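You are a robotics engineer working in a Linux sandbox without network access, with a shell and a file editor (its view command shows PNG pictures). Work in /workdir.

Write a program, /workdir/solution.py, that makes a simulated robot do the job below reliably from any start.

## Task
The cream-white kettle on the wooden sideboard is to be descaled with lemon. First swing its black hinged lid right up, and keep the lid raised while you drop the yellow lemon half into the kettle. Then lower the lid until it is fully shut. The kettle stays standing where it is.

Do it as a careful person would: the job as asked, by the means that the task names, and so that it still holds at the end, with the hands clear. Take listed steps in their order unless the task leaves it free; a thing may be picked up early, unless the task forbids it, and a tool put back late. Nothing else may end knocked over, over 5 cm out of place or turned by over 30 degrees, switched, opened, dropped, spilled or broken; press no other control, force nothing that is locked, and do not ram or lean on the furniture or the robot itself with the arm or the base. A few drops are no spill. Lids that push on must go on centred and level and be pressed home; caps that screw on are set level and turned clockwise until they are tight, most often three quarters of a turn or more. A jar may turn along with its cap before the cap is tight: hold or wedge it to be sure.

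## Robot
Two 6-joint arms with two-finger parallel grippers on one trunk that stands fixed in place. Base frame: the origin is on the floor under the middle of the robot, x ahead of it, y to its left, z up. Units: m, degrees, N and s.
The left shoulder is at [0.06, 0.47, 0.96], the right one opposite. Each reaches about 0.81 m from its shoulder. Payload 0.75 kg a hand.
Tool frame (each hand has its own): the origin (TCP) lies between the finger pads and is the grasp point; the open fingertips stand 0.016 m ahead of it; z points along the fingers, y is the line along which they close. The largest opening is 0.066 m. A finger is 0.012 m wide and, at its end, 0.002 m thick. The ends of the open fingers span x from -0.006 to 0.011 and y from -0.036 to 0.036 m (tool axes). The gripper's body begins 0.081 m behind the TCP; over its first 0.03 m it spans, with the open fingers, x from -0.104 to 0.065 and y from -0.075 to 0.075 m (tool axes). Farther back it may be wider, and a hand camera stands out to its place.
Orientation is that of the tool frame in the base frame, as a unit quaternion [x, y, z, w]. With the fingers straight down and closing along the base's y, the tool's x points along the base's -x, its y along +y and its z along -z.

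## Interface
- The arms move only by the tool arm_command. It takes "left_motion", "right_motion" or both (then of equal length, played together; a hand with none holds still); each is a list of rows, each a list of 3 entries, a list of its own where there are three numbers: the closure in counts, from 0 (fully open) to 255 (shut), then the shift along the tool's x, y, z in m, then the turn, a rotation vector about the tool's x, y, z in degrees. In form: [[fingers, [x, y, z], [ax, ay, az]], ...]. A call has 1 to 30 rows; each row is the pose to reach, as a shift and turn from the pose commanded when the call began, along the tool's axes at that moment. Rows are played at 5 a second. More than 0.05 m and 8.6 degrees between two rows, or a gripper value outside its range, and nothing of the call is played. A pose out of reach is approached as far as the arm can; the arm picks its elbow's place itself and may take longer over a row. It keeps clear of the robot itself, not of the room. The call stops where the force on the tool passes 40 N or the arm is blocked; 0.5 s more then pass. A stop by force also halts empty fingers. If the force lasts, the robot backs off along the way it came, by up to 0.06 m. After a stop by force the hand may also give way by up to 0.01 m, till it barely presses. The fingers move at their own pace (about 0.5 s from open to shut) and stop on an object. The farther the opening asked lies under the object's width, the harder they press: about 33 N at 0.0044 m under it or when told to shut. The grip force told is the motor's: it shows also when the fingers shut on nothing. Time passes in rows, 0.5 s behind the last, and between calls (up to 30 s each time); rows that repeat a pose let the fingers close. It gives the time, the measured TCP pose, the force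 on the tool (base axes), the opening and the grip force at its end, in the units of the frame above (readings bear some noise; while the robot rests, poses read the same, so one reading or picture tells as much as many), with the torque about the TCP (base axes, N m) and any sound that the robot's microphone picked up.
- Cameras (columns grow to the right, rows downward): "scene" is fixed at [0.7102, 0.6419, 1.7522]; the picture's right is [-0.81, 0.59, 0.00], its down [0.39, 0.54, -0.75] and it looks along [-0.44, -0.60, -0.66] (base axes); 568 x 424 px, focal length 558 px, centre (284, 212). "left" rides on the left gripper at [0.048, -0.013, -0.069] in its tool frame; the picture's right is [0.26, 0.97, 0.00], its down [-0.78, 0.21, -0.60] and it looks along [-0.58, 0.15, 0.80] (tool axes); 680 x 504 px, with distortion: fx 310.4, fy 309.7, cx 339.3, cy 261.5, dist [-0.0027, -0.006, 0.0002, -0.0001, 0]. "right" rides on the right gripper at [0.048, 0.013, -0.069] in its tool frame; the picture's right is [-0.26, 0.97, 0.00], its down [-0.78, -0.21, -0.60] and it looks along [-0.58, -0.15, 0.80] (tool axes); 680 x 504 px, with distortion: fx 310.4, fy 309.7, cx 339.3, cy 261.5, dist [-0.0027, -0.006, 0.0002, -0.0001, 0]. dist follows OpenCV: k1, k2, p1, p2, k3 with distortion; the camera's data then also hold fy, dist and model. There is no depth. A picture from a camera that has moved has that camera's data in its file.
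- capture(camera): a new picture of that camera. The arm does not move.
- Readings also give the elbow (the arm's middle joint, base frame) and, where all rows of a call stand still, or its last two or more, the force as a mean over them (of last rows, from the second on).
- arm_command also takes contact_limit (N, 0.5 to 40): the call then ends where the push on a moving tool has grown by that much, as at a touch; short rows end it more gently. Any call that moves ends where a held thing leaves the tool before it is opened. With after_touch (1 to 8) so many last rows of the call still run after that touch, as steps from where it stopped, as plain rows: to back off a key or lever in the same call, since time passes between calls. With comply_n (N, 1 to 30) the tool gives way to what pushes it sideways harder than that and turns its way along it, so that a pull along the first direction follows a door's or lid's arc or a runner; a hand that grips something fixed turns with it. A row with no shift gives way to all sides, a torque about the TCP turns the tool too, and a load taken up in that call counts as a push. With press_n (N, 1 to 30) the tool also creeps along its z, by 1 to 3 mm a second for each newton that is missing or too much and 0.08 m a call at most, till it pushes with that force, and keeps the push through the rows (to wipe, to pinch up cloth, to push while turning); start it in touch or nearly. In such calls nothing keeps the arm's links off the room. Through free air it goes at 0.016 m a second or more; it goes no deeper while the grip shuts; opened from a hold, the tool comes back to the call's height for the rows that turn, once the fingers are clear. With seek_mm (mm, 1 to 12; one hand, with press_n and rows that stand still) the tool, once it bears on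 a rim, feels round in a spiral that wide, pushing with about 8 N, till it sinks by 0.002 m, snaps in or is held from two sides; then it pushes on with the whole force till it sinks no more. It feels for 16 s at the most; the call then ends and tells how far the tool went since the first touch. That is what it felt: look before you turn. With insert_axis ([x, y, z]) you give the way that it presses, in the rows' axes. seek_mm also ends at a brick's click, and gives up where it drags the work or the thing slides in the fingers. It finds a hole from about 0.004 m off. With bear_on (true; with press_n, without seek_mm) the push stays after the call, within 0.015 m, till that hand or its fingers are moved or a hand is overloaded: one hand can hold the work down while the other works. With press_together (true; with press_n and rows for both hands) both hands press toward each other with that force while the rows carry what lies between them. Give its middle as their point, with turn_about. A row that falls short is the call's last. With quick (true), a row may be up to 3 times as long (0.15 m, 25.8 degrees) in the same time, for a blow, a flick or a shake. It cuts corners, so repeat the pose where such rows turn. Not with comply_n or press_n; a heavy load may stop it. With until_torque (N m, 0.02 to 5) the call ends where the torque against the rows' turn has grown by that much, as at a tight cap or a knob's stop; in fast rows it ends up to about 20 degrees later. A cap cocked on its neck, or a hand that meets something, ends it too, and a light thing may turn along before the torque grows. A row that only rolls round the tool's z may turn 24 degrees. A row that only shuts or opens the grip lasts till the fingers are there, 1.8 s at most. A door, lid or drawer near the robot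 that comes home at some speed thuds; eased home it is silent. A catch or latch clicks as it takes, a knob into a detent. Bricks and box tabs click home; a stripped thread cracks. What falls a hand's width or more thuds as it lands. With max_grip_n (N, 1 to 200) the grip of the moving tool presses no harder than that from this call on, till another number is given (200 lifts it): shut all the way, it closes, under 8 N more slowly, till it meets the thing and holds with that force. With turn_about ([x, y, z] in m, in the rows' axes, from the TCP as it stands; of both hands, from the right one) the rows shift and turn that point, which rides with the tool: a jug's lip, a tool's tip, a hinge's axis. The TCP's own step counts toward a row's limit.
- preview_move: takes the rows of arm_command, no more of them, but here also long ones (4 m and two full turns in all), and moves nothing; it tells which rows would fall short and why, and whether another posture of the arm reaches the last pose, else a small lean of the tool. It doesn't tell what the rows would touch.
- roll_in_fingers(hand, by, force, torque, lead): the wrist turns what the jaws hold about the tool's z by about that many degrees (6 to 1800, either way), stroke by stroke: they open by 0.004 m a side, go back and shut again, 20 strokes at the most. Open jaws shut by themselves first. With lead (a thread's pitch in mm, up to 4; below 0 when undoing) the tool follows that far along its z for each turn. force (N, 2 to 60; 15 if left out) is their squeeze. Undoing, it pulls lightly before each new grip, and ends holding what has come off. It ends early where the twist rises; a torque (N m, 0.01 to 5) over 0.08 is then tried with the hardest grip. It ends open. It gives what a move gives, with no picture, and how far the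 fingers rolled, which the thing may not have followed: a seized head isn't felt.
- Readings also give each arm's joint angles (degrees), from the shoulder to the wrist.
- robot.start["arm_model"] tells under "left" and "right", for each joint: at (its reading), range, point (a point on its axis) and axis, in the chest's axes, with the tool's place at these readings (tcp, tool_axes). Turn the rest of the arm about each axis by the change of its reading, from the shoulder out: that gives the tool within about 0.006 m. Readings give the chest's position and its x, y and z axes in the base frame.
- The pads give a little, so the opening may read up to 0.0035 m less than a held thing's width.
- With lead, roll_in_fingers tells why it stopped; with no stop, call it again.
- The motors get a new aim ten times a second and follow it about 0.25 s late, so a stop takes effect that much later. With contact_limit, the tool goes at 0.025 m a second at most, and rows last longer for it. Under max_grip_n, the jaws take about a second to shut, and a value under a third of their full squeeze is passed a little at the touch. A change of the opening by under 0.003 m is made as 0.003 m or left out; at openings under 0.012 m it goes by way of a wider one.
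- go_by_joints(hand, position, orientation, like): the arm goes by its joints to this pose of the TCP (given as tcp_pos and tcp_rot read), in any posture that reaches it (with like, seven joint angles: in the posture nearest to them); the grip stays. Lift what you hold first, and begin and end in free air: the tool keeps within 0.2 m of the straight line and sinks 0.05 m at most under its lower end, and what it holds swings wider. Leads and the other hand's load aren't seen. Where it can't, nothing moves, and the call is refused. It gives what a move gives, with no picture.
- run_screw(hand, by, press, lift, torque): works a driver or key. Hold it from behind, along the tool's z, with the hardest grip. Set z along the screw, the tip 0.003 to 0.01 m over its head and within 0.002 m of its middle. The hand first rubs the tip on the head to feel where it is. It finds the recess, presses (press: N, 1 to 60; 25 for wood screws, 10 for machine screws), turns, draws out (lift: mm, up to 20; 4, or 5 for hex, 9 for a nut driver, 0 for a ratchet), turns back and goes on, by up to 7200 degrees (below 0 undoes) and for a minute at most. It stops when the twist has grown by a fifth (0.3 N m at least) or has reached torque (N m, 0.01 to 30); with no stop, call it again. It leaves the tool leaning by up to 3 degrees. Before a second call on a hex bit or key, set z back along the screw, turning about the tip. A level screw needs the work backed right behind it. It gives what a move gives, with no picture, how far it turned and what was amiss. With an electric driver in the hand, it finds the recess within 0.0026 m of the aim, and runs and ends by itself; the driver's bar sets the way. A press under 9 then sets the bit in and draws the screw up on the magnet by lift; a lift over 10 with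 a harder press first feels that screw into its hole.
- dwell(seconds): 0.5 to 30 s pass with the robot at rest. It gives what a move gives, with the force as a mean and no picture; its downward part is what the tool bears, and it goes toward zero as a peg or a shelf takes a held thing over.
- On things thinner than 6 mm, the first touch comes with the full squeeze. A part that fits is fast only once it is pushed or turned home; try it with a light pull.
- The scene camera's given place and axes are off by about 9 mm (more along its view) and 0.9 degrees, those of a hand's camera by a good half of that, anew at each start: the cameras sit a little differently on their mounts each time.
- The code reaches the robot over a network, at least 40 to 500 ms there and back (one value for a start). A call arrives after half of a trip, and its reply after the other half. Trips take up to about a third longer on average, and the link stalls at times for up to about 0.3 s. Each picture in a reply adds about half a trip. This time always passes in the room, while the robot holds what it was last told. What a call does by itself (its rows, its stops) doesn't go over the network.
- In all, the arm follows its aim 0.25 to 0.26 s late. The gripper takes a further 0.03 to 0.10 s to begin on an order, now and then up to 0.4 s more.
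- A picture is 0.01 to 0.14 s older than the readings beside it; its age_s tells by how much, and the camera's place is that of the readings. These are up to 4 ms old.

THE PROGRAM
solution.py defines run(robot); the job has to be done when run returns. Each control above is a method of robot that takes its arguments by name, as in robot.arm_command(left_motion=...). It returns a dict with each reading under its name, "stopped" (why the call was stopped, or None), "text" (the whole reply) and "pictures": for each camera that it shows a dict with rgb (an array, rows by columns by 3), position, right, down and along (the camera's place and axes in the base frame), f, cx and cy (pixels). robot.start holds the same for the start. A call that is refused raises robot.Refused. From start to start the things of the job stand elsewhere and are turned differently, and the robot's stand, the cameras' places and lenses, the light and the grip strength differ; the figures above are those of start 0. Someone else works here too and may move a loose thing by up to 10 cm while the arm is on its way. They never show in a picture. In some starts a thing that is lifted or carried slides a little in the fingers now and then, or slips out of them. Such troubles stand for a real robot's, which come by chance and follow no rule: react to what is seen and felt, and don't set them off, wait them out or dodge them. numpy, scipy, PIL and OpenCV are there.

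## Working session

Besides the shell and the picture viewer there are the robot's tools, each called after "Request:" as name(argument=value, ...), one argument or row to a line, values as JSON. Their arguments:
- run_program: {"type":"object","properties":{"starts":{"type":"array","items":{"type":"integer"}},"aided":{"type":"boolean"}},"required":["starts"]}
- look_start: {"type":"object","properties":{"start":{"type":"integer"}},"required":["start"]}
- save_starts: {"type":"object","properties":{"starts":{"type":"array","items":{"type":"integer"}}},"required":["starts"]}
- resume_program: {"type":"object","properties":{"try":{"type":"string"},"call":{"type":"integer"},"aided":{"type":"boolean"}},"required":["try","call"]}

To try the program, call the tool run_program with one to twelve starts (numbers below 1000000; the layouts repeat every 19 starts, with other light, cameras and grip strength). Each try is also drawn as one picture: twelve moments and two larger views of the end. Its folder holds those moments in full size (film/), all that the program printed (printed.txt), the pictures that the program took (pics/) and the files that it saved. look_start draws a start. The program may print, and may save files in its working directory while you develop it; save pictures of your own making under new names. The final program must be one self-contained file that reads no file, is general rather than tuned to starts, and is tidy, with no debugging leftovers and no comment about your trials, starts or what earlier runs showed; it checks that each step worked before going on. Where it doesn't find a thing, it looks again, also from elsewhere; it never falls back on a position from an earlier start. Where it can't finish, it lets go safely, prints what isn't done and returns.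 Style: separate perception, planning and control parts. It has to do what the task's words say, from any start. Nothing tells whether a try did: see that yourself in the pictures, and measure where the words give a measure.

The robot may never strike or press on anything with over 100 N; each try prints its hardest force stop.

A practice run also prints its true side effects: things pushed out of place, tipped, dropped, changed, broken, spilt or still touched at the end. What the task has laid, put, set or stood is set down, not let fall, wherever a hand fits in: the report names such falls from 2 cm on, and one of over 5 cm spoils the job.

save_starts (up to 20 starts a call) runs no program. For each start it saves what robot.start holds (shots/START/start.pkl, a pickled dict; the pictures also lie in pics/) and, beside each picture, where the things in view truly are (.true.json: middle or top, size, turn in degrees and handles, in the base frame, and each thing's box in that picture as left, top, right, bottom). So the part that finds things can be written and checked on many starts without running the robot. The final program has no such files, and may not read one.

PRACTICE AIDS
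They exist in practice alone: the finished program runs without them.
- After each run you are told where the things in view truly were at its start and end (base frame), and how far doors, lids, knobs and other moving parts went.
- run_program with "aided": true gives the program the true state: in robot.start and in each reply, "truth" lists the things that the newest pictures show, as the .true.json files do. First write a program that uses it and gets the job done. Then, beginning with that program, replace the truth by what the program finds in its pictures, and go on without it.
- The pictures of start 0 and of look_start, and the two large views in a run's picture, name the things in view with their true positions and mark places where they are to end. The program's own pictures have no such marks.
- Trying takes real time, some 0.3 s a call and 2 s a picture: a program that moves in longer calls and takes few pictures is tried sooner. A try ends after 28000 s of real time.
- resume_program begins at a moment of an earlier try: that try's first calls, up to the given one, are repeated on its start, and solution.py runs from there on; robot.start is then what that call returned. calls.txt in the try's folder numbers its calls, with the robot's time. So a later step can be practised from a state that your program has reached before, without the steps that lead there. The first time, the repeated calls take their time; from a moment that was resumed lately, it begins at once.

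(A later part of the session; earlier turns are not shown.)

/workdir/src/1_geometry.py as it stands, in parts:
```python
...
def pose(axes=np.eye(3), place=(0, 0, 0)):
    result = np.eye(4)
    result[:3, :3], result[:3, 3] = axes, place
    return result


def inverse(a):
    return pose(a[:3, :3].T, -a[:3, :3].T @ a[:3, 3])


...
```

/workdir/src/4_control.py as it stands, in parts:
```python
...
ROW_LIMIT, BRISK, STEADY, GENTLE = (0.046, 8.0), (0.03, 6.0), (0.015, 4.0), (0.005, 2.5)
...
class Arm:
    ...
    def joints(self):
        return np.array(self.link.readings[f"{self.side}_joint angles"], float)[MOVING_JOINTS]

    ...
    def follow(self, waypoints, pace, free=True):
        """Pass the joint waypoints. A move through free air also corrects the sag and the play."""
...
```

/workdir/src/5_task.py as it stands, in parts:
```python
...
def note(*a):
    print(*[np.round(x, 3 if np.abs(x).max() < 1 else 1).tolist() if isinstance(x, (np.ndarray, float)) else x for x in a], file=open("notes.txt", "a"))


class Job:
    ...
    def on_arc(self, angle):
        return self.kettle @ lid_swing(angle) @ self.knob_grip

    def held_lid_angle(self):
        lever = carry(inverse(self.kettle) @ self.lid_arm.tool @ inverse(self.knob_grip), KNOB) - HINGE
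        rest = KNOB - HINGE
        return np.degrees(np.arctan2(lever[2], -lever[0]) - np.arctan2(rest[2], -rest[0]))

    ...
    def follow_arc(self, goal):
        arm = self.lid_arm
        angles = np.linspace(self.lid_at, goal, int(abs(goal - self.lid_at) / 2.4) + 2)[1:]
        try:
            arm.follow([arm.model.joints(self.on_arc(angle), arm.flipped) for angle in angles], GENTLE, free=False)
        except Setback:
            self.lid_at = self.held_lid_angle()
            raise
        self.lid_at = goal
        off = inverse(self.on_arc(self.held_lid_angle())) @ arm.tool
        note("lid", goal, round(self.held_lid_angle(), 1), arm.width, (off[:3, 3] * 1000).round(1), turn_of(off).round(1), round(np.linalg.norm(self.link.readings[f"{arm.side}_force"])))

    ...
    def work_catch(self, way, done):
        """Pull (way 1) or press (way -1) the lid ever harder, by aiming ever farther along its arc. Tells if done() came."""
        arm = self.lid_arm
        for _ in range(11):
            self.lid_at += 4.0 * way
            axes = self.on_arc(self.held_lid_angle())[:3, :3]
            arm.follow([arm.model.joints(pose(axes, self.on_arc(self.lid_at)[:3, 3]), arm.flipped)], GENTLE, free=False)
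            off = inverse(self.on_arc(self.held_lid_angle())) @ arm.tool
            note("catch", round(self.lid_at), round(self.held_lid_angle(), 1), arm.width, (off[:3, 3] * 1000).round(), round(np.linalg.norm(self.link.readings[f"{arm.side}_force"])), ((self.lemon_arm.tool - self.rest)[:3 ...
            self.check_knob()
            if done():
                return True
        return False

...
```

```bash
cd /workdir && cat src/1_geometry.py src/2_perception.py
```

```text
"""Descale the kettle: one hand holds the lid up by its knob, the other drops the lemon half in.

Poses are 4 x 4 matrices, lengths metres, angles degrees. The kettle's frame stands on the
sideboard under the middle of the body, with x toward the hinge and the handle, and z up.
"""
from collections import namedtuple
from contextlib import suppress
from itertools import islice, product

import cv2
import numpy as np
from scipy.optimize import least_squares
from scipy.spatial.distance import cdist
from scipy.spatial.transform import Rotation

# ----------------------------------------------------------------------------------------------
# Geometry: the things, the hand and the arm
# ----------------------------------------------------------------------------------------------

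X, Y, Z = np.eye(3)

TOP_HEIGHT = 0.9
RIM_RADIUS, RIM_HEIGHT = 0.0564, 0.1945
LID_RADIUS, LID_HEIGHT, LID_FRONT = 0.0561, 0.199, -0.0398
HINGE = np.array([0.0625, 0.0, 0.199])
KNOB = np.array([-0.0111, 0.0, 0.2217])
SPOUT = np.array([-0.063, 0.0, 0.199])
LID_AJAR, LID_OPEN = 2.9, 82.0  # Ajar, the lid rests on its catch.
LEMON_RADIUS = 0.029

OPENING = 0.066
TIP_AHEAD = 0.016
UPPER_ARM, FOREARM, HAND_LENGTH, UPPER_ARM_BEND = 0.30585, 0.3, 0.1997, 11.227
SHOULDER = {"left": np.array([0.06, 0.47, 0.96]), "right": np.array([0.06, -0.47, 0.96])}
SENSE = {"left": -1.0, "right": 1.0}
JOINT_LOW = np.array([-175.0, -104.0, 2.0, -175.0, -105.0, -175.0])
JOINT_HIGH = np.array([175.0, 70.0, 178.0, 175.0, 126.0, 175.0])


def unit(v):
    return v / np.maximum(np.linalg.norm(v, axis=-1, keepdims=True), 1e-12)


def dot(a, b):
    return (a * b).sum(-1)


def ring(degrees):
    """Level unit vectors at these bearings."""
    a = np.radians(degrees)
    return np.stack([np.cos(a), np.sin(a), 0 * a], -1)


def bearing(v):
    return np.degrees(np.arctan2(v[1], v[0]))


def wrap(degrees):
    return (degrees + 180) % 360 - 180


def turn(vector):
    """The rotation matrix of a rotation vector."""
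    return cv2.Rodrigues(np.radians(np.asarray(vector, float)))[0]


def turn_of(matrix):
    return Rotation.from_matrix(matrix[:3, :3]).as_rotvec(degrees=True)


def pose(axes=np.eye(3), place=(0, 0, 0)):
    result = np.eye(4)
    result[:3, :3], result[:3, 3] = axes, place
    return result


def inverse(a):
    return pose(a[:3, :3].T, -a[:3, :3].T @ a[:3, 3])


def carry(a, points):
    return points @ a[:3, :3].T + a[:3, 3]


def shifted(a, shift):
    return pose(a[:3, :3], a[:3, 3] + shift)


def turned_about(point, vector):
    axes = turn(vector)
    return pose(axes, point - axes @ point)


def between(a, b, share):
    axes = a[:3, :3] @ turn(share * turn_of(inverse(a) @ b))
    return pose(axes, a[:3, 3] + share * (b[:3, 3] - a[:3, 3]))


def gap(a, b):
    """The distance and the angle between two poses."""
    return np.linalg.norm(a[:3, 3] - b[:3, 3]), np.linalg.norm(turn_of(inverse(a) @ b))


def pointing(heading, dip, roll=0.0):
    """Tool axes for fingers that point along a heading and dip; with no roll the camera is on top."""
    return turn(heading * Z) @ turn((90 + dip) * Y) @ turn((180 + roll) * Z)


def lid_swing(angle):
    return turned_about(HINGE, angle * Y)


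def body_radius(height):
    return np.minimum(0.0813 - 0.108 * height, 0.078)


def rim_curve(degrees):
    """Points of the rim, and how far each belongs to the spout."""
    spout = np.exp(-np.abs(wrap(degrees - 180) / 14.7) ** 1.5)[:, None]
    return ring(degrees) * (RIM_RADIUS + 0.0188 * spout) + (RIM_HEIGHT + 0.0036 * spout) * Z, spout[:, 0]


def handle_curve():
    far, top, bottom, bend = 0.1243, 0.1784, 0.0396, 0.0322
    arc = np.radians(np.linspace(10, 80, 5))
    x = np.r_[np.linspace(0.072, far - bend, 4), far - bend + bend * np.sin(arc), np.full(10, far),
              far - bend + bend * np.cos(arc), far - bend, 0.086]
    z = np.r_[np.full(4, top), top - bend + bend * np.cos(arc), np.linspace(top - bend, bottom + bend, 10),
              bottom + bend - bend * np.sin(arc), bottom, bottom]
    return np.stack([x, 0 * x, z], 1)


def tool_pose(side, joints):
    waist, shoulder, elbow, forearm_roll, wrist, roll = joints
    sense = SENSE[side]
    base = turn(sense * waist * Z)
    upper = base @ turn((shoulder + UPPER_ARM_BEND) * Y)
    lower = base @ turn((shoulder + elbow) * Y)
    hand = lower @ turn(sense * forearm_roll * Z) @ turn(wrist * Y) @ turn(sense * roll * Z)
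    return pose(hand, SHOULDER[side] + UPPER_ARM * upper[:, 2] + FOREARM * lower[:, 2] + HAND_LENGTH * hand[:, 2])


def wrist_place(tool):
    return tool[:3, 3] - HAND_LENGTH * tool[:3, 2]


def stretch(side, tool):
    return np.linalg.norm(wrist_place(tool) - SHOULDER[side])


def joints_for(side, tool, flipped=False):
    """The joint angles for a tool pose, elbow up, with the wrist bent one way or the other.

    A pose out of reach gives the nearly stretched arm that points at it.
    """
    to_wrist = wrist_place(tool) - SHOULDER[side]
    span = np.clip(np.linalg.norm(to_wrist), 0.05, UPPER_ARM + FOREARM - 0.002)
    bend = np.degrees(np.arccos((span ** 2 - UPPER_ARM ** 2 - FOREARM ** 2) / (2 * UPPER_ARM * FOREARM)))
    lift = np.degrees(np.arccos((span ** 2 + UPPER_ARM ** 2 - FOREARM ** 2) / (2 * UPPER_ARM * span)))
    lean = np.degrees(np.arctan2(np.hypot(*to_wrist[:2]), to_wrist[2])) - lift
    waist = bearing(to_wrist)
    hand = (turn(waist * Z) @ turn((lean + bend) * Y)).T @ tool[:3, :3]
    way = -1.0 if flipped else 1.0
    forearm_roll = bearing(way * hand[:2, 2])
    wrist = way * np.degrees(np.arccos(np.clip(hand[2, 2], -1, 1)))
    roll = bearing(way * hand[2, :2] * [-1, 1])
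    sense = SENSE[side]
    return np.array([sense * waist, lean - UPPER_ARM_BEND, bend + UPPER_ARM_BEND,
                     sense * forearm_roll, wrist, sense * roll])


# ----------------------------------------------------------------------------------------------
# Perception: outlines of known shapes are laid on the pictures' edges
# ----------------------------------------------------------------------------------------------

# The step in colour (red, green, blue) across an edge, from the thing outward.
DARK = (0.6, 0.3, 0.1)
CREAM = (-0.1, -0.3, -0.6)
YELLOW = (0.5, -1.3, 0.8)
FAINT = (0.0, 0.0, 0.0)

Outline = namedtuple("Outline", "points tangents outward step")
Fit = namedtuple("Fit", "camera support count")


class Picture:
    """A picture with its lens, its camera's given pose and a mask of what the fingers leave free."""

    def __init__(self, data):
        self.rgb = np.asarray(data["rgb"])[..., :3].astype(np.float32) / 255
        u, _, vt = np.linalg.svd(np.array([data["right"], data["down"], data["along"]], float).T)
        self.pose = pose(u @ vt, data["position"])
        self.focal = np.array([data["f"], data.get("fy", data["f"])], float)
        self.centre = np.array([data["cx"], data["cy"]], float)
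        self.radial = np.asarray(data.get("dist", (0, 0)), float)[:2]
        self.tone = cv2.GaussianBlur(np.sqrt(self.rgb), (0, 0), 0.8)
        self.free = np.zeros(self.rgb.shape[:2], np.float32)
        self.free[4:-4, 4:-4] = 1

    def bulge(self, flat):
        r2 = np.minimum(dot(flat, flat), 3)[..., None]
        return 1 + self.radial[0] * r2 + self.radial[1] * r2 ** 2

    def project(self, camera, points):
        local = (points - camera[:3, 3]) @ camera[:3, :3]
        flat = local[..., :2] / np.maximum(local[..., 2:], 1e-3)
        return flat * self.bulge(flat) * self.focal + self.centre

    def ray(self, camera, pixel):
        flat = (np.asarray(pixel, float) - self.centre) / self.focal
        return camera[:3, :3] @ unit(np.r_[flat / self.bulge(flat), 1.0])

    def trace(self, camera, outline):
        """The outline's pixels and their outward normals."""
        pixels = self.project(camera, outline.points)
        normals = unit(self.project(camera, outline.points + 1e-4 * outline.tangents) - pixels)[:, ::-1] * [1, -1]
        outward = self.project(camera, outline.points + 1e-4 * outline.outward) - pixels
        return pixels, normals * np.sign(dot(normals, outward))[:, None]

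    def hide_fingers(self, mount, opening):
        for sign in (-1, 1):
            _, lower, upper = (self.project(mount, edge) for edge in finger_edges(opening, sign))
            ways = [unit(edge[-1] - edge[0]) for edge in (lower, upper)]
            corners = np.array([lower[0] + 2000 * ways[0], lower[0] - 6 * ways[0],
                                upper[0] - 6 * ways[1], upper[0] + 2000 * ways[1]]).astype(np.int32)
            cv2.fillPoly(self.free, [corners], 0)
            cv2.polylines(self.free, [corners], True, 0, 12)


def sample(image, pixels):
    pixels = np.clip(pixels, -10, 2000).astype(np.float32)
    shape = pixels.shape[:-1]
    pixels = pixels.reshape(-1, shape[-1], 2)
    values = cv2.remap(image, pixels[..., 0], pixels[..., 1], cv2.INTER_LINEAR, borderMode=cv2.BORDER_REPLICATE)
    return values.reshape(shape + image.shape[2:])


def stroke(points, outward, step, keep=True):
    """A piece of outline along a run of points."""
    parts = (points, unit(np.gradient(points, axis=0)), np.broadcast_to(outward, points.shape),
             np.broadcast_to(step, points.shape))
    return Outline(*(part[np.broadcast_to(keep, len(points))] for part in parts))


def tube_stroke(line, radius, eye, toward, step, keep=True, inward=False):
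    """The edge of a tube round a line as seen from the eye, on the side that `toward` names."""
    across = unit(np.cross(np.gradient(line, axis=0), eye - line))
    across *= np.sign(dot(across, toward))[:, None]
    return stroke(line + radius * across, -across if inward else across, step, keep)


def joined(strokes):
    return Outline(*(np.vstack(parts) for parts in zip(*strokes)))


def kept(outline, keep):
    return Outline(*(part[keep] for part in outline))


def moved(outline, by):
    axes = by[:3, :3].T
    return Outline(carry(by, outline.points), outline.tangents @ axes, outline.outward @ axes, outline.step)


def finger_edges(opening, sign):
    """A finger's tip, lower inner and upper outer edge, in the tool frame."""
    top = np.array([0.0088, opening / 2 - 0.0002, TIP_AHEAD])
    bottom = top - 0.0097 * X
    back = np.linspace(0.003, 0.05, 24)[:, None]
    edges = (np.linspace(top, bottom, 8)[1:-1], bottom + back * [-0.351, 0.0945, -1],
             top + 0.002 * Y + 0.8 * back * [0.207, 0.414, -1])
    return [edge * [1, sign, 1] for edge in edges]


def finger_outline(_eye):
    return joined([stroke(edge, outward, DARK) for sign in (-1, 1)
                   for edge, outward in zip(finger_edges(OPENING, sign), (-sign * Y, -sign * Y, X + sign * Y))])


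def unhidden(outline, eye):
    """The outline without what lies behind the kettle's body."""
    sight = outline.points[:, None] + unit(eye - outline.points)[:, None] * np.linspace(0.006, 0.25, 30)[:, None]
    inside = np.hypot(sight[..., 0], sight[..., 1]) < body_radius(sight[..., 2]) - 0.002
    return kept(outline, ~(inside & (sight[..., 2] < RIM_HEIGHT)).any(1))


def body_outline(eye, lid_shut=False):
    """The kettle without its lid: sides, foot, rim, handle and water gauge."""
    heights = np.linspace(0.035, 0.185, 24)
    radii = body_radius(heights)
    grazing = (radii - 0.108 * (eye[2] - heights)) / np.hypot(*eye[:2])
    strokes = []
    for sign in (-1, 1):
        out = ring(bearing(eye) + sign * np.degrees(np.arccos(np.clip(grazing, -1, 1))))
        keep = (np.abs(grazing) < 0.95) & ((heights < 0.14) | (out[:, 0] > -0.5))
        strokes.append(stroke(out * radii[:, None] + heights[:, None] * Z, out, CREAM, keep))

    bearings = np.arange(-177.0, 180, 6)
    foot = 0.078 * ring(bearings) + 0.0162 * Z
    beside_switch = np.abs(bearings + 60) > 15
    strokes.append(stroke(foot, -Z, CREAM, (dot(ring(bearings), unit(eye - foot)) > 0.15) & beside_switch))

    bearings = np.arange(2.0, 360, 4)
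    rim, spout = rim_curve(bearings)
    out = np.cross(unit(np.gradient(rim, axis=0)), Z)
    facing, beside_hinge = dot(out, unit(eye - rim)), np.abs(wrap(bearings)) > 21
    near = (facing > 0.15) & beside_hinge & (spout < 0.7)
    far = ((facing < -0.1) | (spout > 0.7)) & beside_hinge & (spout > (0.1 if lid_shut else -1))
    strokes += [tube_stroke(rim, 0.002, eye, out, CREAM, near, inward=True),
                tube_stroke(rim, 0.002, eye, out, DARK, far)]

    handle = handle_curve()
    across = np.cross(unit(np.gradient(handle, axis=0)), unit(eye - handle))
    strokes += [tube_stroke(handle, 0.0108, eye, sign * across, DARK, dot(across, across) > 0.3) for sign in (-1, 1)]

    out = ring(-102.2)
    along = np.cross(Z, out)
    if dot(out, unit(eye - 0.07 * out - 0.09 * Z)) > 0.25:
        def gauge(sideways, height):
            return np.outer(body_radius(height) - 0.0009, out) + np.outer(sideways, along) + np.outer(height, Z)
        for sign, end in ((-1, 0.0333), (1, 0.1441)):
            strokes += [stroke(gauge(np.full(10, sign * 0.0123), np.linspace(0.042, 0.135, 10)), sign * along, DARK),
                        stroke(gauge(np.linspace(-0.007, 0.007, 3), np.full(3, end)), sign * Z, DARK)]
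    return unhidden(joined(strokes), eye)


def lid_outline(eye, angle):
    """A lid that is shut or nearly so: its far edge, its straight front edge and the knob."""
    swing = lid_swing(angle)
    local = carry(inverse(swing), eye)
    out = ring(np.arange(-129.0, 130, 6))
    edge = LID_RADIUS * out + [0.0009, 0, LID_HEIGHT]
    front = np.linspace([LID_FRONT, -0.035, LID_HEIGHT], [LID_FRONT, 0.035, LID_HEIGHT], 12)
    strokes = [tube_stroke(edge, 0.002, local, out, DARK, (out[:, 0] < 0.93) & (dot(out, local - edge) < 0)),
               tube_stroke(front, 0.002, local, -X, FAINT)]
    if local[2] > LID_HEIGHT:
        sideways = unit(np.cross(local - KNOB, Z))
        bearings = np.arange(-54.0, 235, 12)
        out = ring(bearings)[:, :2] @ [sideways, np.cross(sideways, unit(local - KNOB))]
        level = out * [1, 1, 0]
        cap = KNOB + 0.0067 * level / np.sqrt(dot(level, level) + 0.003)[:, None] + 0.005 * out
        strokes.append(stroke(cap, out, FAINT))
    return moved(joined(strokes), swing)


def covered_outline(eye):
    """What is seen of the kettle's body while the lid is down."""
    return body_outline(eye, lid_shut=True)


def shut_outline(eye, angle=0.0):
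    return joined([covered_outline(eye), lid_outline(eye, angle)])


def ajar_outline(eye):
    return shut_outline(eye, LID_AJAR)


def lemon_outline(eye, up=Z):
    """The lemon half about the middle of its cut face, with its dome toward `up`."""
    distance = np.linalg.norm(eye)
    sight = eye / distance
    circle = ring(np.arange(0.0, 360, 6))[:, :2]

    def round_about(axis):
        first = unit(np.cross(axis, [0.48, 0.6, 0.64]))
        return circle @ [first, np.cross(axis, first)]

    share = LEMON_RADIUS / distance
    dome = np.sqrt(1 - share ** 2) * round_about(sight) + share * sight
    cut = round_about(up)
    on_outline = (dot(cut, eye) > LEMON_RADIUS) == (dot(up, eye) > 0)
    return joined([stroke(LEMON_RADIUS * dome, dome, YELLOW, dot(dome, up) > 0),
                   stroke(LEMON_RADIUS * cut, cut, YELLOW, on_outline)])


def nearest_edges(picture, pixels, normals, step, reach):
    """For each pixel the offset of the best edge along its normal, and that edge's weight (0 to 1)."""
    offsets = np.arange(-reach - 1, reach + 1.01, 0.5)
    lines = pixels[:, None] + normals[:, None] * offsets[:, None]
    beside = normals[:, None, ::-1] * [1, -1]
    tones = sum(sample(picture.tone, lines + k * beside) for k in (-1, 0, 1)) / 3
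    change, offsets = tones[:, 4:] - tones[:, :-4], offsets[2:-2]
    strength = np.where(step.any(1)[:, None], dot(change, step[:, None]), 2 * np.linalg.norm(change, axis=-1))
    best = np.clip((strength * np.exp(-0.6 * (offsets / reach) ** 2)).argmax(1), 1, len(offsets) - 2)
    before, peak, after = (strength[np.arange(len(best)), best + k] for k in (-1, 0, 1))
    fraction = np.clip(0.5 * (before - after) / np.minimum(before - 2 * peak + after, -1e-6), -1, 1)
    return offsets[best] + 0.5 * fraction, np.clip((peak - 0.02) / 0.06, 0, 1)


def edge_scores(picture, camera, outline, shifts, blurred, width, full=0.1):
    """How well the outline lies on edges of the blurred picture, for each shift of the camera."""
    outline = kept(outline, outline.step.any(1))
    _, normals = picture.trace(camera, outline)
    pixels = picture.project(camera, outline.points - shifts[:, None])
    change = sample(blurred, pixels + width * normals) - sample(blurred, pixels - width * normals)
    return (np.tanh(dot(change, outline.step) / full) * sample(picture.free, pixels)).mean(1)


def grid(*axes):
    return np.stack(np.meshgrid(*axes), -1).reshape(-1, len(axes))


def search_outline(picture, camera, shape, middle, sideways, depth, steps=25, full=0.1):
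    """Shift the camera across and along its line of sight to where the shape fits best."""
    sight = middle - camera[:3, 3]
    first = unit(np.cross(sight, camera[:3, 1]))
    across = np.linspace(-sideways, sideways, steps)
    along = np.unique(np.linspace(-depth, depth, 9))
    shifts = grid(across, across, along) @ [first, unit(np.cross(sight, first)), unit(sight)]
    width = max(1.5, sideways / steps * picture.focal[0] / np.linalg.norm(sight))
    blurred = cv2.GaussianBlur(picture.tone, (0, 0), width)
    scores = edge_scores(picture, camera, shape(camera[:3, 3]), shifts, blurred, width, full)
    return shifted(camera, shifts[scores.argmax()])


def fit_outline(picture, camera, shape, pivot, loose, reaches):
    """Refine the camera's pose in the shape's frame. `loose` is the doubt about its place and axes."""
    doubt = np.repeat(loose, 3)
    change = np.zeros(6)

    def varied(by):
        return shifted(turned_about(pivot, (by * doubt)[3:]) @ camera, (by * doubt)[:3])

    def matches(reach):
        outline = shape(varied(change)[:3, 3])
        outline = kept(outline, sample(picture.free, picture.project(varied(change), outline.points)) > 0.5)
        if len(outline.points) < 10:
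            return None
        pixels, normals = picture.trace(varied(change), outline)
        return (outline.points, pixels, normals) + nearest_edges(picture, pixels, normals, outline.step, reach)

    for reach in reaches:
        found = matches(reach)
        if found is None:
            return Fit(camera, 0.0, 0)
        points, pixels, normals, offsets, weights = found

        def misfit(by):
            miss = dot(picture.project(varied(by), points) - pixels, normals) - offsets
            return np.r_[0.6 * weights * np.sign(miss) * np.sqrt(np.log1p((miss / max(0.7, reach / 6)) ** 2)), by]

        change = least_squares(misfit, change + 1e-3, max_nfev=15).x
    found = matches(4)
    if found is None:
        return Fit(camera, 0.0, 0)
    on_edge = (np.abs(found[3]) < 1.5) & (found[4] > 0.3)
    return Fit(varied(change), on_edge.mean(), on_edge.sum())


def merit(fit):
    """Outline points that lie on an edge count for a fit, the others against it."""
    return fit.count * (1.7 - 0.7 / max(fit.support, 0.01))


def find_mount(views, given):
    """The hand camera's true pose in the tool frame, from the open fingers in some of its pictures.

    The brightest of each pixel is taken, so that the dark fingers stand out all round.
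    """
    picture = Picture(views[0])
    picture.tone = np.max([Picture(view).tone for view in views], axis=0)
    tips = TIP_AHEAD * Z

    def contrast(mount):
        return edge_scores(picture, mount, finger_outline(None), np.zeros((1, 3)), picture.tone, 2.0, full=0.3)[0]

    mounts = []
    for nearer in np.linspace(-0.015, 0.015, 11):
        start = shifted(given, nearer * unit(tips - given[:3, 3]))
        start = search_outline(picture, start, finger_outline, tips, 0.016, 0.0, steps=33, full=0.3)
        mounts.append(fit_outline(picture, start, finger_outline, start[:3, 3], (0.005, 0.5), (8, 5, 3, 2)).camera)
    return max(mounts, key=contrast)


def find_kettle(picture, viewpoint):
    """The pose of the shut kettle anywhere on the sideboard, and the share of its outline seen."""
    def best_near(place, yaw, spread, steps, width, blurred):
        kettle = pose(turn(yaw * Z), place)
        camera = inverse(kettle) @ viewpoint
        shifts = grid(*[np.linspace(-spread, spread, steps)] * 2, [0.0])
        scores = edge_scores(picture, camera, shut_outline(camera[:3, 3]), -shifts @ kettle[:3, :3], blurred, width)
        return scores.max(), tuple(place + shifts[scores.argmax()])

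    coarse, fine = (cv2.GaussianBlur(picture.tone, (0, 0), width) for width in (3.0, 1.2))
    blocks = grid(np.arange(0.27, 0.76, 0.12), np.arange(-0.42, 0.43, 0.12), [TOP_HEIGHT])
    rough = sorted(max(best_near(block, yaw, 0.055, 12, 3.0, coarse) for yaw in range(0, 360, 45)) for block in blocks)
    fits = []
    for yaw in range(0, 360, 10):
        _, place = max(best_near(np.array(place), yaw, 0.02, 11, 1.5, fine) for _, place in rough[-2:])
        camera = inverse(pose(turn(yaw * Z), place)) @ viewpoint
        fits.append(fit_outline(picture, camera, shut_outline, 0.1 * Z, (0.02, 3.0), (5, 3, 3, 2)))
    fit = max(fits, key=merit)
    seen = viewpoint @ inverse(fit.camera)
    place = on_level(viewpoint[:3, 3], carry(seen, 0.1 * Z) - viewpoint[:3, 3], TOP_HEIGHT + 0.1)
    place = (place + carry(seen, 0.1 * Z)) / 2
    return pose(turn(bearing(seen[:, 0]) * Z), [*place[:2], TOP_HEIGHT]), fit.support if fit.count > 80 else 0.0


def on_level(eye, ray, height):
    return eye + ray * (height - eye[2]) / min(ray[2], -1e-6)


def fit_kettle(picture, camera, shape, doubt):
    """A hand camera's pose in the kettle's frame, from a guess that may be off by `doubt`."""
    middle = 0.17 * Z
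    starts = [camera, search_outline(picture, camera, shape, middle, doubt, doubt / 2)]
    fits = [fit_outline(picture, start, shape, middle, (0.02, 3.0), (14, 10, 6, 4, 3, 3)) for start in starts]
    return max(fits, key=merit)


def lid_gap(picture, camera):
    """The angle of a lid that is shut or nearly so, measured against the body alone."""
    camera = fit_outline(picture, camera, covered_outline, 0.17 * Z, (0.02, 3.0), (6, 4, 3)).camera

    def on_edges(angle):
        outline = lid_outline(camera[:3, 3], angle)
        pixels, normals = picture.trace(camera, outline)
        offsets, weights = nearest_edges(picture, pixels, normals, outline.step, 3)
        return np.mean(sample(picture.free, pixels) * weights * np.exp(-(offsets / 1.5) ** 2))

    return max(np.arange(-3.0, 10, 0.25), key=on_edges)


def yellow_mask(picture):
    hue, saturation, value = cv2.split(cv2.cvtColor(cv2.GaussianBlur(picture.rgb, (0, 0), 1.0), cv2.COLOR_RGB2HSV))
    return ((hue > 35) & (hue < 68) & (saturation > 0.6) & (value > 0.15)).astype(np.uint8)


def lemon_places(picture, camera):
    """Where yellow, round patches of the lemon's size lie on the sideboard; the likeliest first."""
    mask = cv2.morphologyEx(yellow_mask(picture), cv2.MORPH_OPEN, np.ones((3, 3)))
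    eye, found = camera[:3, 3], []
    for contour in cv2.findContours(mask, cv2.RETR_EXTERNAL, cv2.CHAIN_APPROX_SIMPLE)[0]:
        moments = cv2.moments(cv2.convexHull(contour))
        if moments["m00"] < 60:
            continue
        ray = picture.ray(camera, np.array([moments["m10"], moments["m01"]]) / moments["m00"])
        place = on_level(eye, ray, TOP_HEIGHT + 0.008)
        radius = LEMON_RADIUS * picture.focal[0] / np.linalg.norm(place - eye)
        expected = np.pi * radius ** 2 * (1 - ray[2]) / 2 / dot(ray, camera[:3, 2]) ** 3
        size = moments["m00"] / expected
        solid = cv2.contourArea(contour) / moments["m00"]
        if 0.3 < size < 1.8 and solid > 0.6 and 0.2 < place[0] < 0.85 and abs(place[1]) < 0.75:
            found.append((abs(np.log(size)) + 1 - solid, (*place[:2], TOP_HEIGHT)))
    return [np.array(place) for _, place in sorted(found)]


def fit_lemon(picture, camera, place):
    """The point at which to pinch the lemon, whichever way up it lies, and the share of its outline seen."""
    found = []
    for up, height in ((Z, 0.0), (-Z, LEMON_RADIUS)):
        def shape(eye):
            return lemon_outline(eye, up)

        start = search_outline(picture, shifted(camera, -place - height * Z), shape, 0.01 * up, 0.015, 0.03, steps=15)
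        fit = fit_outline(picture, start, shape, np.zeros(3), (0.02, 0.01), (10, 6, 4, 3))
        foot = camera[:3, 3] - fit.camera[:3, 3] - height * Z
        support = fit.support if fit.count >= 20 else 0.0
        found.append((support - 8 * abs(foot[2] - TOP_HEIGHT), support, foot + 0.6 * height * Z))
    _, support, point = max(found, key=lambda f: f[0])
    return point, support


class ArmModel:
    """Ties an arm's joint readings to where its tool is in the room, from sightings of the kettle."""

    DOUBT = np.r_[0.015, 0.015, 0.003, 0.5, 0.5, 1.5, np.full(6, 2.0)]

    def __init__(self, side):
        self.side = side
        self.base, self.offsets, self.sightings = np.eye(4), np.zeros(6), []

    def tool(self, joints):
        return self.base @ tool_pose(self.side, joints + self.offsets)

    def joints(self, tool, flipped):
        return joints_for(self.side, inverse(self.base) @ tool, flipped) - self.offsets

    def spare_reach(self, tool):
        return UPPER_ARM + FOREARM - stretch(self.side, inverse(self.base) @ tool)

    def add_sighting(self, joints, tool, landmark):
        """Refit the model. It is made truest for the newest sightings, each at its landmark."""
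        def adopt(scaled):
            values = scaled * self.DOUBT
            self.base, self.offsets = shifted(turned_about(landmark, values[3:6]), values[:3]), values[6:]

        def misfit(scaled):
            adopt(scaled)
            parts = [scaled]
            for age, (reading, seen, point) in enumerate(self.sightings):
                error = self.tool(reading) @ inverse(seen)
                parts += [(carry(error, point) - point) / (0.0006 + 0.0007 * age), turn_of(error) / (0.7 + 0.2 * age)]
            return np.concatenate(parts)

        self.sightings.insert(0, (joints, tool, landmark))
        adopt(least_squares(misfit, np.full(12, 1e-3)).x)
```

```bash
cd /workdir && cat dev/sm.py dev/wrap.py build.sh; ls runs | tail -30; cat runs/017_start5/notes.txt | head -80
```

```text
import sys,glob,re
for d in sorted(glob.glob(f'/workdir/runs/{sys.argv[1]}_*')):
    try: L=open(d+'/notes.txt').read().split('\n')
    except FileNotFoundError: continue
    g=lambda p:[l for l in L if l.startswith(p)]
    c=[l.split() for l in g('catch')]
    up=[f'{x[1]}:{x[2]}' for x in c if float(x[1])>0];dn=[x[1] for x in c if float(x[1])<0]
    sup=[(l.split()[2],l.split()[3]) for l in g('sight')]
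    print(d.split('/')[-1],'grip',[' '.join(l.split()[1:3]) for l in g('grip')][-1:],'up',' '.join(up),'dn',dn[-1:],'minw',min([x[3] for x in c],default=0),'| sight min',min(sup,default=0),min([int(x[1]) for x in sup],default=0),'| spout',[l.split()[-1] for l in g('spout')],'ease',len(g('ease')),'| top',[l.split()[1:3] for l in g('lid') if float(l.split()[1])>70],'lem',[l.split()[-1] for l in g('lemon width')],g('dropped'),g('ajar'))
    for l in g('SETB'): print('    ',l)


import pickle as _pickle
_run = run


class _Log:
    def __init__(self, robot):
        self._robot, self.log = robot, [("start", {}, robot.start)]
        self.start, self.Refused = robot.start, robot.Refused

    def __getattr__(self, name):
        def call(**kw):
            reply = getattr(self._robot, name)(**kw)
            self.log.append((name, kw, reply))
            return reply
        return call


def run(robot):
    log = _Log(robot)
    try:
        _run(log)
    finally:
        _pickle.dump(log.log, open("log.pkl", "wb"))


_n = [0]


def _draw(pic, cam, outline, text):
    im = (255 * pic.rgb[:, :, ::-1] ** 0.6).astype(np.uint8).copy()
    for u in pic.project(cam, outline.points):
        ok = sample(pic.free, u[None])[0] > 0.5
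        cv2.circle(im, tuple((np.clip(u, -99, 2000) * 8).astype(int)), 9, (0, 255, 0) if ok else (255, 0, 0), -1, cv2.LINE_AA, 3)
    cv2.putText(im, "%d %s" % (_n[0], text), (5, 22), 0, 0.8, (0, 255, 255), 2)
    cv2.imwrite("fit%02d.jpg" % _n[0], im)
    _n[0] += 1


_fk, _fl = fit_kettle, fit_lemon


def fit_kettle(picture, camera, shape, doubt):
    f = _fk(picture, camera, shape, doubt)
    _draw(picture, f.camera, shape(f.camera[:3, 3]), "%.2f %d" % (f.support, f.count))
    return f


def fit_lemon(picture, camera, place):
    r = _fl(picture, camera, place)
    _draw(picture, shifted(camera, -r[0]), lemon_outline(camera[:3, 3] - r[0]), "%.2f" % r[1])
    return r
cd /workdir; cat src/[0-9]_*.py > solution.py; [ "$1" = dev ] && cat dev/wrap.py >> solution.py; python3 -m py_compile solution.py && wc -l solution.py
002_start0
003_start0
004_start0
005_start0
006_start0
007_start0
008_start0
009_start1
009_start17
009_start3
009_start7
010_start17
011_start0
012_start1
012_start17
013_start1
015_start1
016_start19
016_start22
016_start26
016_start36
017_start11
017_start19
017_start2
017_start4
017_start5
017_start6
017_start8
017_start9
kettle [0.451, 0.007] -93.3 0.875
lemons [0.407, 0.194, 0.897, 0.908]
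sight right 0.73 107 [14.1, -3.3, 0.9] 2.1
grip 98.0 12.0 False [0.1, 0.9, 0.45, 0.1, 0.15, 0.15] 1.5
sight right 0.7 69 [-1.3, -1.1, 0.2] 0.747
sight right 0.75 48 [1.5, 0.7, -1.0] 2.5
ease [0.474, -0.224, -0.226] 0.229
knob 0.022 [0.791, -0.191, -0.979]
sight left 0.84 82 [16.7, -4.5, -9.8] 3.6
sight left 0.8 74 [5.4, 0.6, 1.5] 2.8
ease [-1.3, -0.2, -4.3] 0.708
ease [1.8, 0.3, 5.2] 0.828
ease [-0.082, 0.552, -0.276] 0.25
spout [1.4, -1.4, -3.3]
catch 4 -0.3 0.022 [-0.0, 1.0, 1.0] 10 [-0.0, 0.0, 1.0]
catch 8 -0.3 0.022 [0.0, -0.0, 0.0] 17 [-0.0, 0.0, 1.0]
catch 12 -0.4 0.022 [-0.0, 1.0, 1.0] 36 [-1.0, -1.0, 1.0]
catch 16 -0.2 0.022 [-0.0, 1.0, 0.0] 40 [-1.0, -1.0, 1.0]
SETBACK the right arm was stopped: stopped in row 2 (right hand): the force on
lid 4.9 4.4 0.021 [-0.1, 0.0, -0.4] [0.2, -0.9, 1.5] 26
kettle [0.45, 0.007] -93.2 0.858
lemons [0.406, 0.194, 0.898, 0.924]
sight right 0.77 89 [0.0, 0.2, -1.4] 1.3
grip 98.0 12.0 False [0.15, 0.85, 0.75, 0.5, 0.4, 0.0] 1.5
sight right 0.62 65 [-1.1, 0.5, -0.7] 0.413
sight right 0.7 50 [-0.4, -0.3, 1.8] 0.955
ease [-1.2, 0.2, -0.9] 0.962
ease [2.0, -1.8, -3.5] 0.447
ease [-1.6, 0.6, 1.5] 0.295
ease [0.187, 0.03, 0.851] 0.259
knob 0.022 [0.4, 0.2, 1.8]
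sight left 0.75 66 [3.2, 0.2, -1.8] 1.2
sight left 0.78 71 [0.9, -0.0, 1.5] 0.899
ease [0.3, -0.4, 1.7] 0.153
spout [-0.8, -0.6, -3.1]
catch 4 0.9 0.022 [0.0, -0.0, 1.0] 31 [-1.0, -1.0, 1.0]
catch 8 1.4 0.022 [0.0, 0.0, 1.0] 11 [-1.0, -1.0, 0.0]
catch 12 2.0 0.022 [0.0, 0.0, 1.0] 10 [-0.0, -1.0, 0.0]
catch 16 2.2 0.022 [-0.0, 1.0, 0.0] 37 [-0.0, -1.0, 1.0]
SETBACK the right arm was stopped: stopped in row 3 (right hand): the force on
lid 4.9 1.5 0.021 [-0.1, 1.7, 1.8] [0.7, -0.0, 5.0] 23
kettle [0.446, 0.016] -98.3 0.861
lemons [0.41, 0.192, 0.894, 0.908]
sight right 0.75 98 [-1.3, -4.5, -0.8] 2.0
grip 100.0 12.0 False [0.146, 0.96, 0.321, 0.05, 0.14, 0.2] 1.5
sight right 0.62 61 [-1.3, 2.2, 0.7] 2.0
sight right 0.74 53 [0.433, 0.724, 0.226] 2.2
ease [1.5, -0.3, 2.4] 0.278
ease [-0.3, -0.3, -1.2] 0.517
knob 0.022 [-0.166, -0.282, -0.608]
sight left 0.79 81 [-9.8, 1.7, -2.6] 2.5
sight left 0.72 63 [2.7, 0.4, 2.4] 1.1
ease [-1.2, -3.9, 0.2] 0.605
ease [-0.5, 0.7, 1.9] 0.384
spout [-1.1, -2.2, -2.6]
catch 4 -0.9 0.022 [-0.0, 1.0, 0.0] 13 [-0.0, 0.0, -0.0]
catch 8 -0.1 0.022 [-0.0, 0.0, -0.0] 10 [-0.0, 0.0, 1.0]
catch 12 -0.7 0.022 [-0.0, 0.0, -0.0] 28 [-1.0, 0.0, -0.0]
catch 16 -0.4 0.022 [-0.0, 1.0, -1.0] 18 [-0.0, 0.0, 0.0]
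SETBACK the right arm was stopped: stopped in row 3 (right hand): the force on
lid 4.9 4.0 0.022 [0.1, -1.0, -0.8] [0.5, 0.0, 0.7] 23
kettle [0.453, 0.006] -95.4 0.884
lemons [0.406, 0.194, 0.899, 0.908]
sight right 0.79 84 [-1.1, 1.8, -2.3] 1.2
grip 102.0 12.0 False [0.032, 0.95, 0.399, 0.105, 0.15, 0.102] 1.5
sight right 0.67 70 [-1.6, 1.5, 0.4] 1.2
sight right 0.75 47 [-1.2, 0.9, 1.0] 2.0
ease [-0.367, -0.176, 0.889] 0.176
knob 0.022 [-0.367, -0.176, 0.889]
sight left 0.62 40 [1.2, 14.6, 10.9] 2.8
sight left 0.76 61 [-1.5, -12.9, -11.3] 2.5
ease [-0.9, -3.7, 5.9] 0.801
ease [-0.299, 0.861, -0.402] 0.486
spout [2.3, -1.9, -5.0]
catch 4 0.5 0.022 [-0.0, -1.0, -1.0] 22 [-1.0, -1.0, 1.0]
catch 8 0.7 0.022 [-0.0, -1.0, -1.0] 30 [-1.0, -1.0, 1.0]
catch 12 1.0 0.022 [-0.0, 0.0, -1.0] 31 [-1.0, -1.0, 2.0]
catch 16 1.3 0.022 [-1.0, 1.0, -2.0] 33 [-1.0, -2.0, 2.0]
catch 20 2.2 0.022 [-1.0, 1.0, -2.0] 36 [-2.0, -3.0, 2.0]
SETBACK the right arm was stopped: stopped in row 3 (right hand): the force on
```

```bash
cd /workdir && python3 - <<'E'
p='src/5_task.py'
s=open(p).read()
old=s[s.index("            axes = self.on_arc(self.held_lid_angle())[:3, :3]\n"):s.index("            off = inverse(self.on_arc(self.held_lid_angle())) @ arm.tool\n            note(\"catch\"")]
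new='''            held = self.held_lid_angle()
            axes = self.on_arc(held + np.clip(1.5 * (self.lid_at - held), -10, 10))[:3, :3]
            place = self.on_arc(self.lid_at)[:3, 3]
            place[:2] = (place[:2] + self.on_arc(held)[:2, 3]) / 2
            arm.follow([arm.model.joints(pose(axes, place), arm.flipped)], GENTLE, free=False)
'''
s=s.replace(old,new)
open(p,'w').write(s)
E
sh build.sh dev; python3 dev/sm.py 017; python3 dev/sm.py 016; grep -n "catch -\|SETB\|ajar\|knob" runs/017_start19/notes.txt
```

```text
1512 solution.py
017_start11 grip ['90.0 12.0'] up 4:-1.0 8:-0.4 12:-0.4 16:-0.4 4:0.0 8:0.1 12:0.3 16:2.4 20:7.4 24:13.1 dn ['-17'] minw 0.022 | sight min ('0.64', '75') 41 | spout ['-2.9]', '1.2]'] ease 15 | top [['82.0', '80.4']] lem ['0.053', '0.053'] ["dropped ['thud']"] ["ajar 0.75 ['thud', 'click']"]
     SETBACK the right arm was stopped: stopped in row 3 (right hand): the force on
017_start19 grip ['104.0 6.0'] up 4:0.1 8:0.3 12:1.0 16:4.9 20:16.9 dn ['-4'] minw 0.022 | sight min ('0.61', '36') 31 | spout ['-1.4]'] ease 9 | top [['82.0', '81.0']] lem ['0.053', '0.053'] ["dropped ['thud']"] ["ajar 0.25 ['thud', 'click']"]
     SETBACK the right arm was stopped: stopped in row 20 (right hand): the held th
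017_start2 grip ['90.0 12.0'] up 4:-1.9 8:-1.6 12:-1.2 16:-1.2 20:-1.3 24:-1.1 4:-0.0 8:0.4 12:1.7 16:7.4 20:14.0 dn ['-17'] minw 0.02 | sight min ('0.62', '39') 39 | spout ['0.2]', '-0.611]'] ease 15 | top [['82.0', '81.2']] lem ['0.053', '0.053'] ["dropped ['thud']"] ["ajar -0.25 ['thud', 'click']"]
     SETBACK the right arm was stopped: stopped in row 3 (right hand): the force on
017_start4 grip ['76.0 10.0'] up 4:-2.0 8:-1.1 12:8.4 16:16.4 dn ['-13'] minw 0.022 | sight min ('0.46', '41') 40 | spout ['-3.1]'] ease 7 | top [['82.0', '81.0']] lem ['0.054', '0.053'] ["dropped ['thud']"] ["ajar 0.75 ['thud', 'click']"]
017_start5 grip ['106.0 12.0'] up 4:-0.3 8:-0.3 12:-0.4 16:-0.2 4:0.9 8:1.4 12:2.0 16:2.2 4:-0.9 8:-0.1 12:-0.7 16:-0.4 4:0.5 8:0.7 12:1.0 16:1.3 20:2.2 4:-1.7 8:-2.0 12:-1.1 16:5.2 20:11.9 dn ['-21'] minw 0.022 | sight min ('0.57', '38') 35 | spout ['-3.3]', '-3.1]', '-2.6]', '-5.0]', '-4.9]'] ease 29 | top [['82.0', '81.1']] lem ['0.053', '0.053'] ["dropped ['thud']"] ["ajar 0.5 ['thud', 'click']"]
     SETBACK the right arm was stopped: stopped in row 2 (right hand): the force on
     SETBACK the right arm was stopped: stopped in row 3 (right hand): the force on
     SETBACK the right arm was stopped: stopped in row 3 (right hand): the force on
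     SETBACK the right arm was stopped: stopped in row 3 (right hand): the force on
017_start6 grip ['102.0 12.0'] up 4:-0.0 8:-0.2 12:0.1 4:-0.4 8:-0.2 12:-0.7 16:0.1 20:4.1 24:8.3 28:17.7 dn ['-21'] minw 0.022 | sight min ('0.65', '34') 34 | spout ['1.8]', '-1.9]'] ease 16 | top [['82.0', '82.3']] lem ['0.053', '0.053'] ["dropped ['thud']"] ["ajar -0.25 ['thud', 'click']"]
     SETBACK the right arm was stopped: stopped in row 3 (right hand): the force on
017_start8 grip ['90.0 12.0'] up 4:-0.3 8:-0.6 12:3.6 16:11.3 dn ['-5'] minw 0.021 | sight min ('0.56', '35') 35 | spout ['-1.7]'] ease 5 | top [['82.0', '83.2']] lem ['0.053', '0.053'] ["dropped ['thud']"] ["ajar 1.0 ['thud', 'click']"]
017_start9 grip ['98.0 6.0'] up 4:-0.0 8:0.3 12:0.2 16:13.2 dn ['-21'] minw 0.022 | sight min ('0.54', '28') 28 | spout ['-6.0]'] ease 8 | top [['82.0', '82.9']] lem ['0.054', '0.052'] ["dropped ['thud']"] ["ajar -1.8 ['thud', 'click']"]
     SETBACK the lemon has moved
016_start19 grip ['110.0 6.0'] up 4:0.7 8:2.4 4:0.9 8:5.2 12:9.6 16:13.4 dn ['-17'] minw 0.022 | sight min ('0.6', '35') 35 | spout ['0.335]', '0.5]'] ease 10 | top [['82.0', '81.4']] lem ['0.054', '0.053'] ["dropped ['thud']"] ["ajar 0.25 ['click']"]
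     SETBACK the right arm was stopped: stopped in row 3 (right hand): the held thi
016_start22 grip ['118.0 10.0'] up 4:0.3 8:3.8 12:8.7 16:13.7 dn ['-21'] minw 0.022 | sight min ('0.66', '65') 35 | spout ['-3.8]'] ease 8 | top [['82.0', '82.7']] lem ['0.054', '0.053'] ["dropped ['thud']"] ["ajar 1.0 ['click']"]
016_start26 grip ['104.0 6.0'] up 4:1.1 8:4.8 12:8.4 16:14.4 dn ['-1'] minw 0.022 | sight min ('0.6', '35') 35 | spout ['-2.9]'] ease 6 | top [['82.0', '81.3']] lem ['0.053', '0.052'] ["dropped ['thud']"] ["ajar 0.0 ['click']"]
016_start36 grip ['118.0 10.0'] up 4:1.4 8:1.8 12:7.7 16:11.5 dn ['-13'] minw 0.022 | sight min ('0.66', '39') 34 | spout ['-1.9]'] ease 10 | top [['82.0', '81.6']] lem ['0.053', '0.053'] ["dropped ['thud']"] ["ajar -0.25 ['click']"]
8:knob 0.023 [0.4, 0.27, 0.149]
25:knob 0.023 [-0.791, -0.128, 0.804]
45:catch -1 3.1 0.023 [0.0, -1.0, -0.0] 29 
46:catch -5 3.0 0.023 [0.0, -2.0, -0.0] 31 
47:catch -9 3.1 0.023 [0.0, -3.0, -2.0] 31 
48:catch -13 3.0 0.023 [0.0, -3.0, -3.0] 30 
49:catch -17 2.6 0.023 [0.0, -4.0, -3.0] 31 
50:catch -21 2.4 0.023 [1.0, -5.0, -2.0] 25 
51:catch -25 2.4 0.023 [0.0, -4.0, -3.0] 39 
52:catch -29 2.3 0.023 [-0.0, -4.0, -4.0] 38 
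53:catch -33 2.5 0.023 [-0.0, -4.0, -4.0] 26 
54:catch -37 1.2 0.022 [-0.0, -4.0, -3.0] 37 
55:SETBACK the right arm was stopped: stopped in row 20 (right hand): the held th
65:knob 0.022 [-0.4, -0.4, 1.7]
66:catch -4 1.6 0.022 [-0.0, -1.0, -1.0] 10 
69:ajar 0.25 ['thud', 'click']
```

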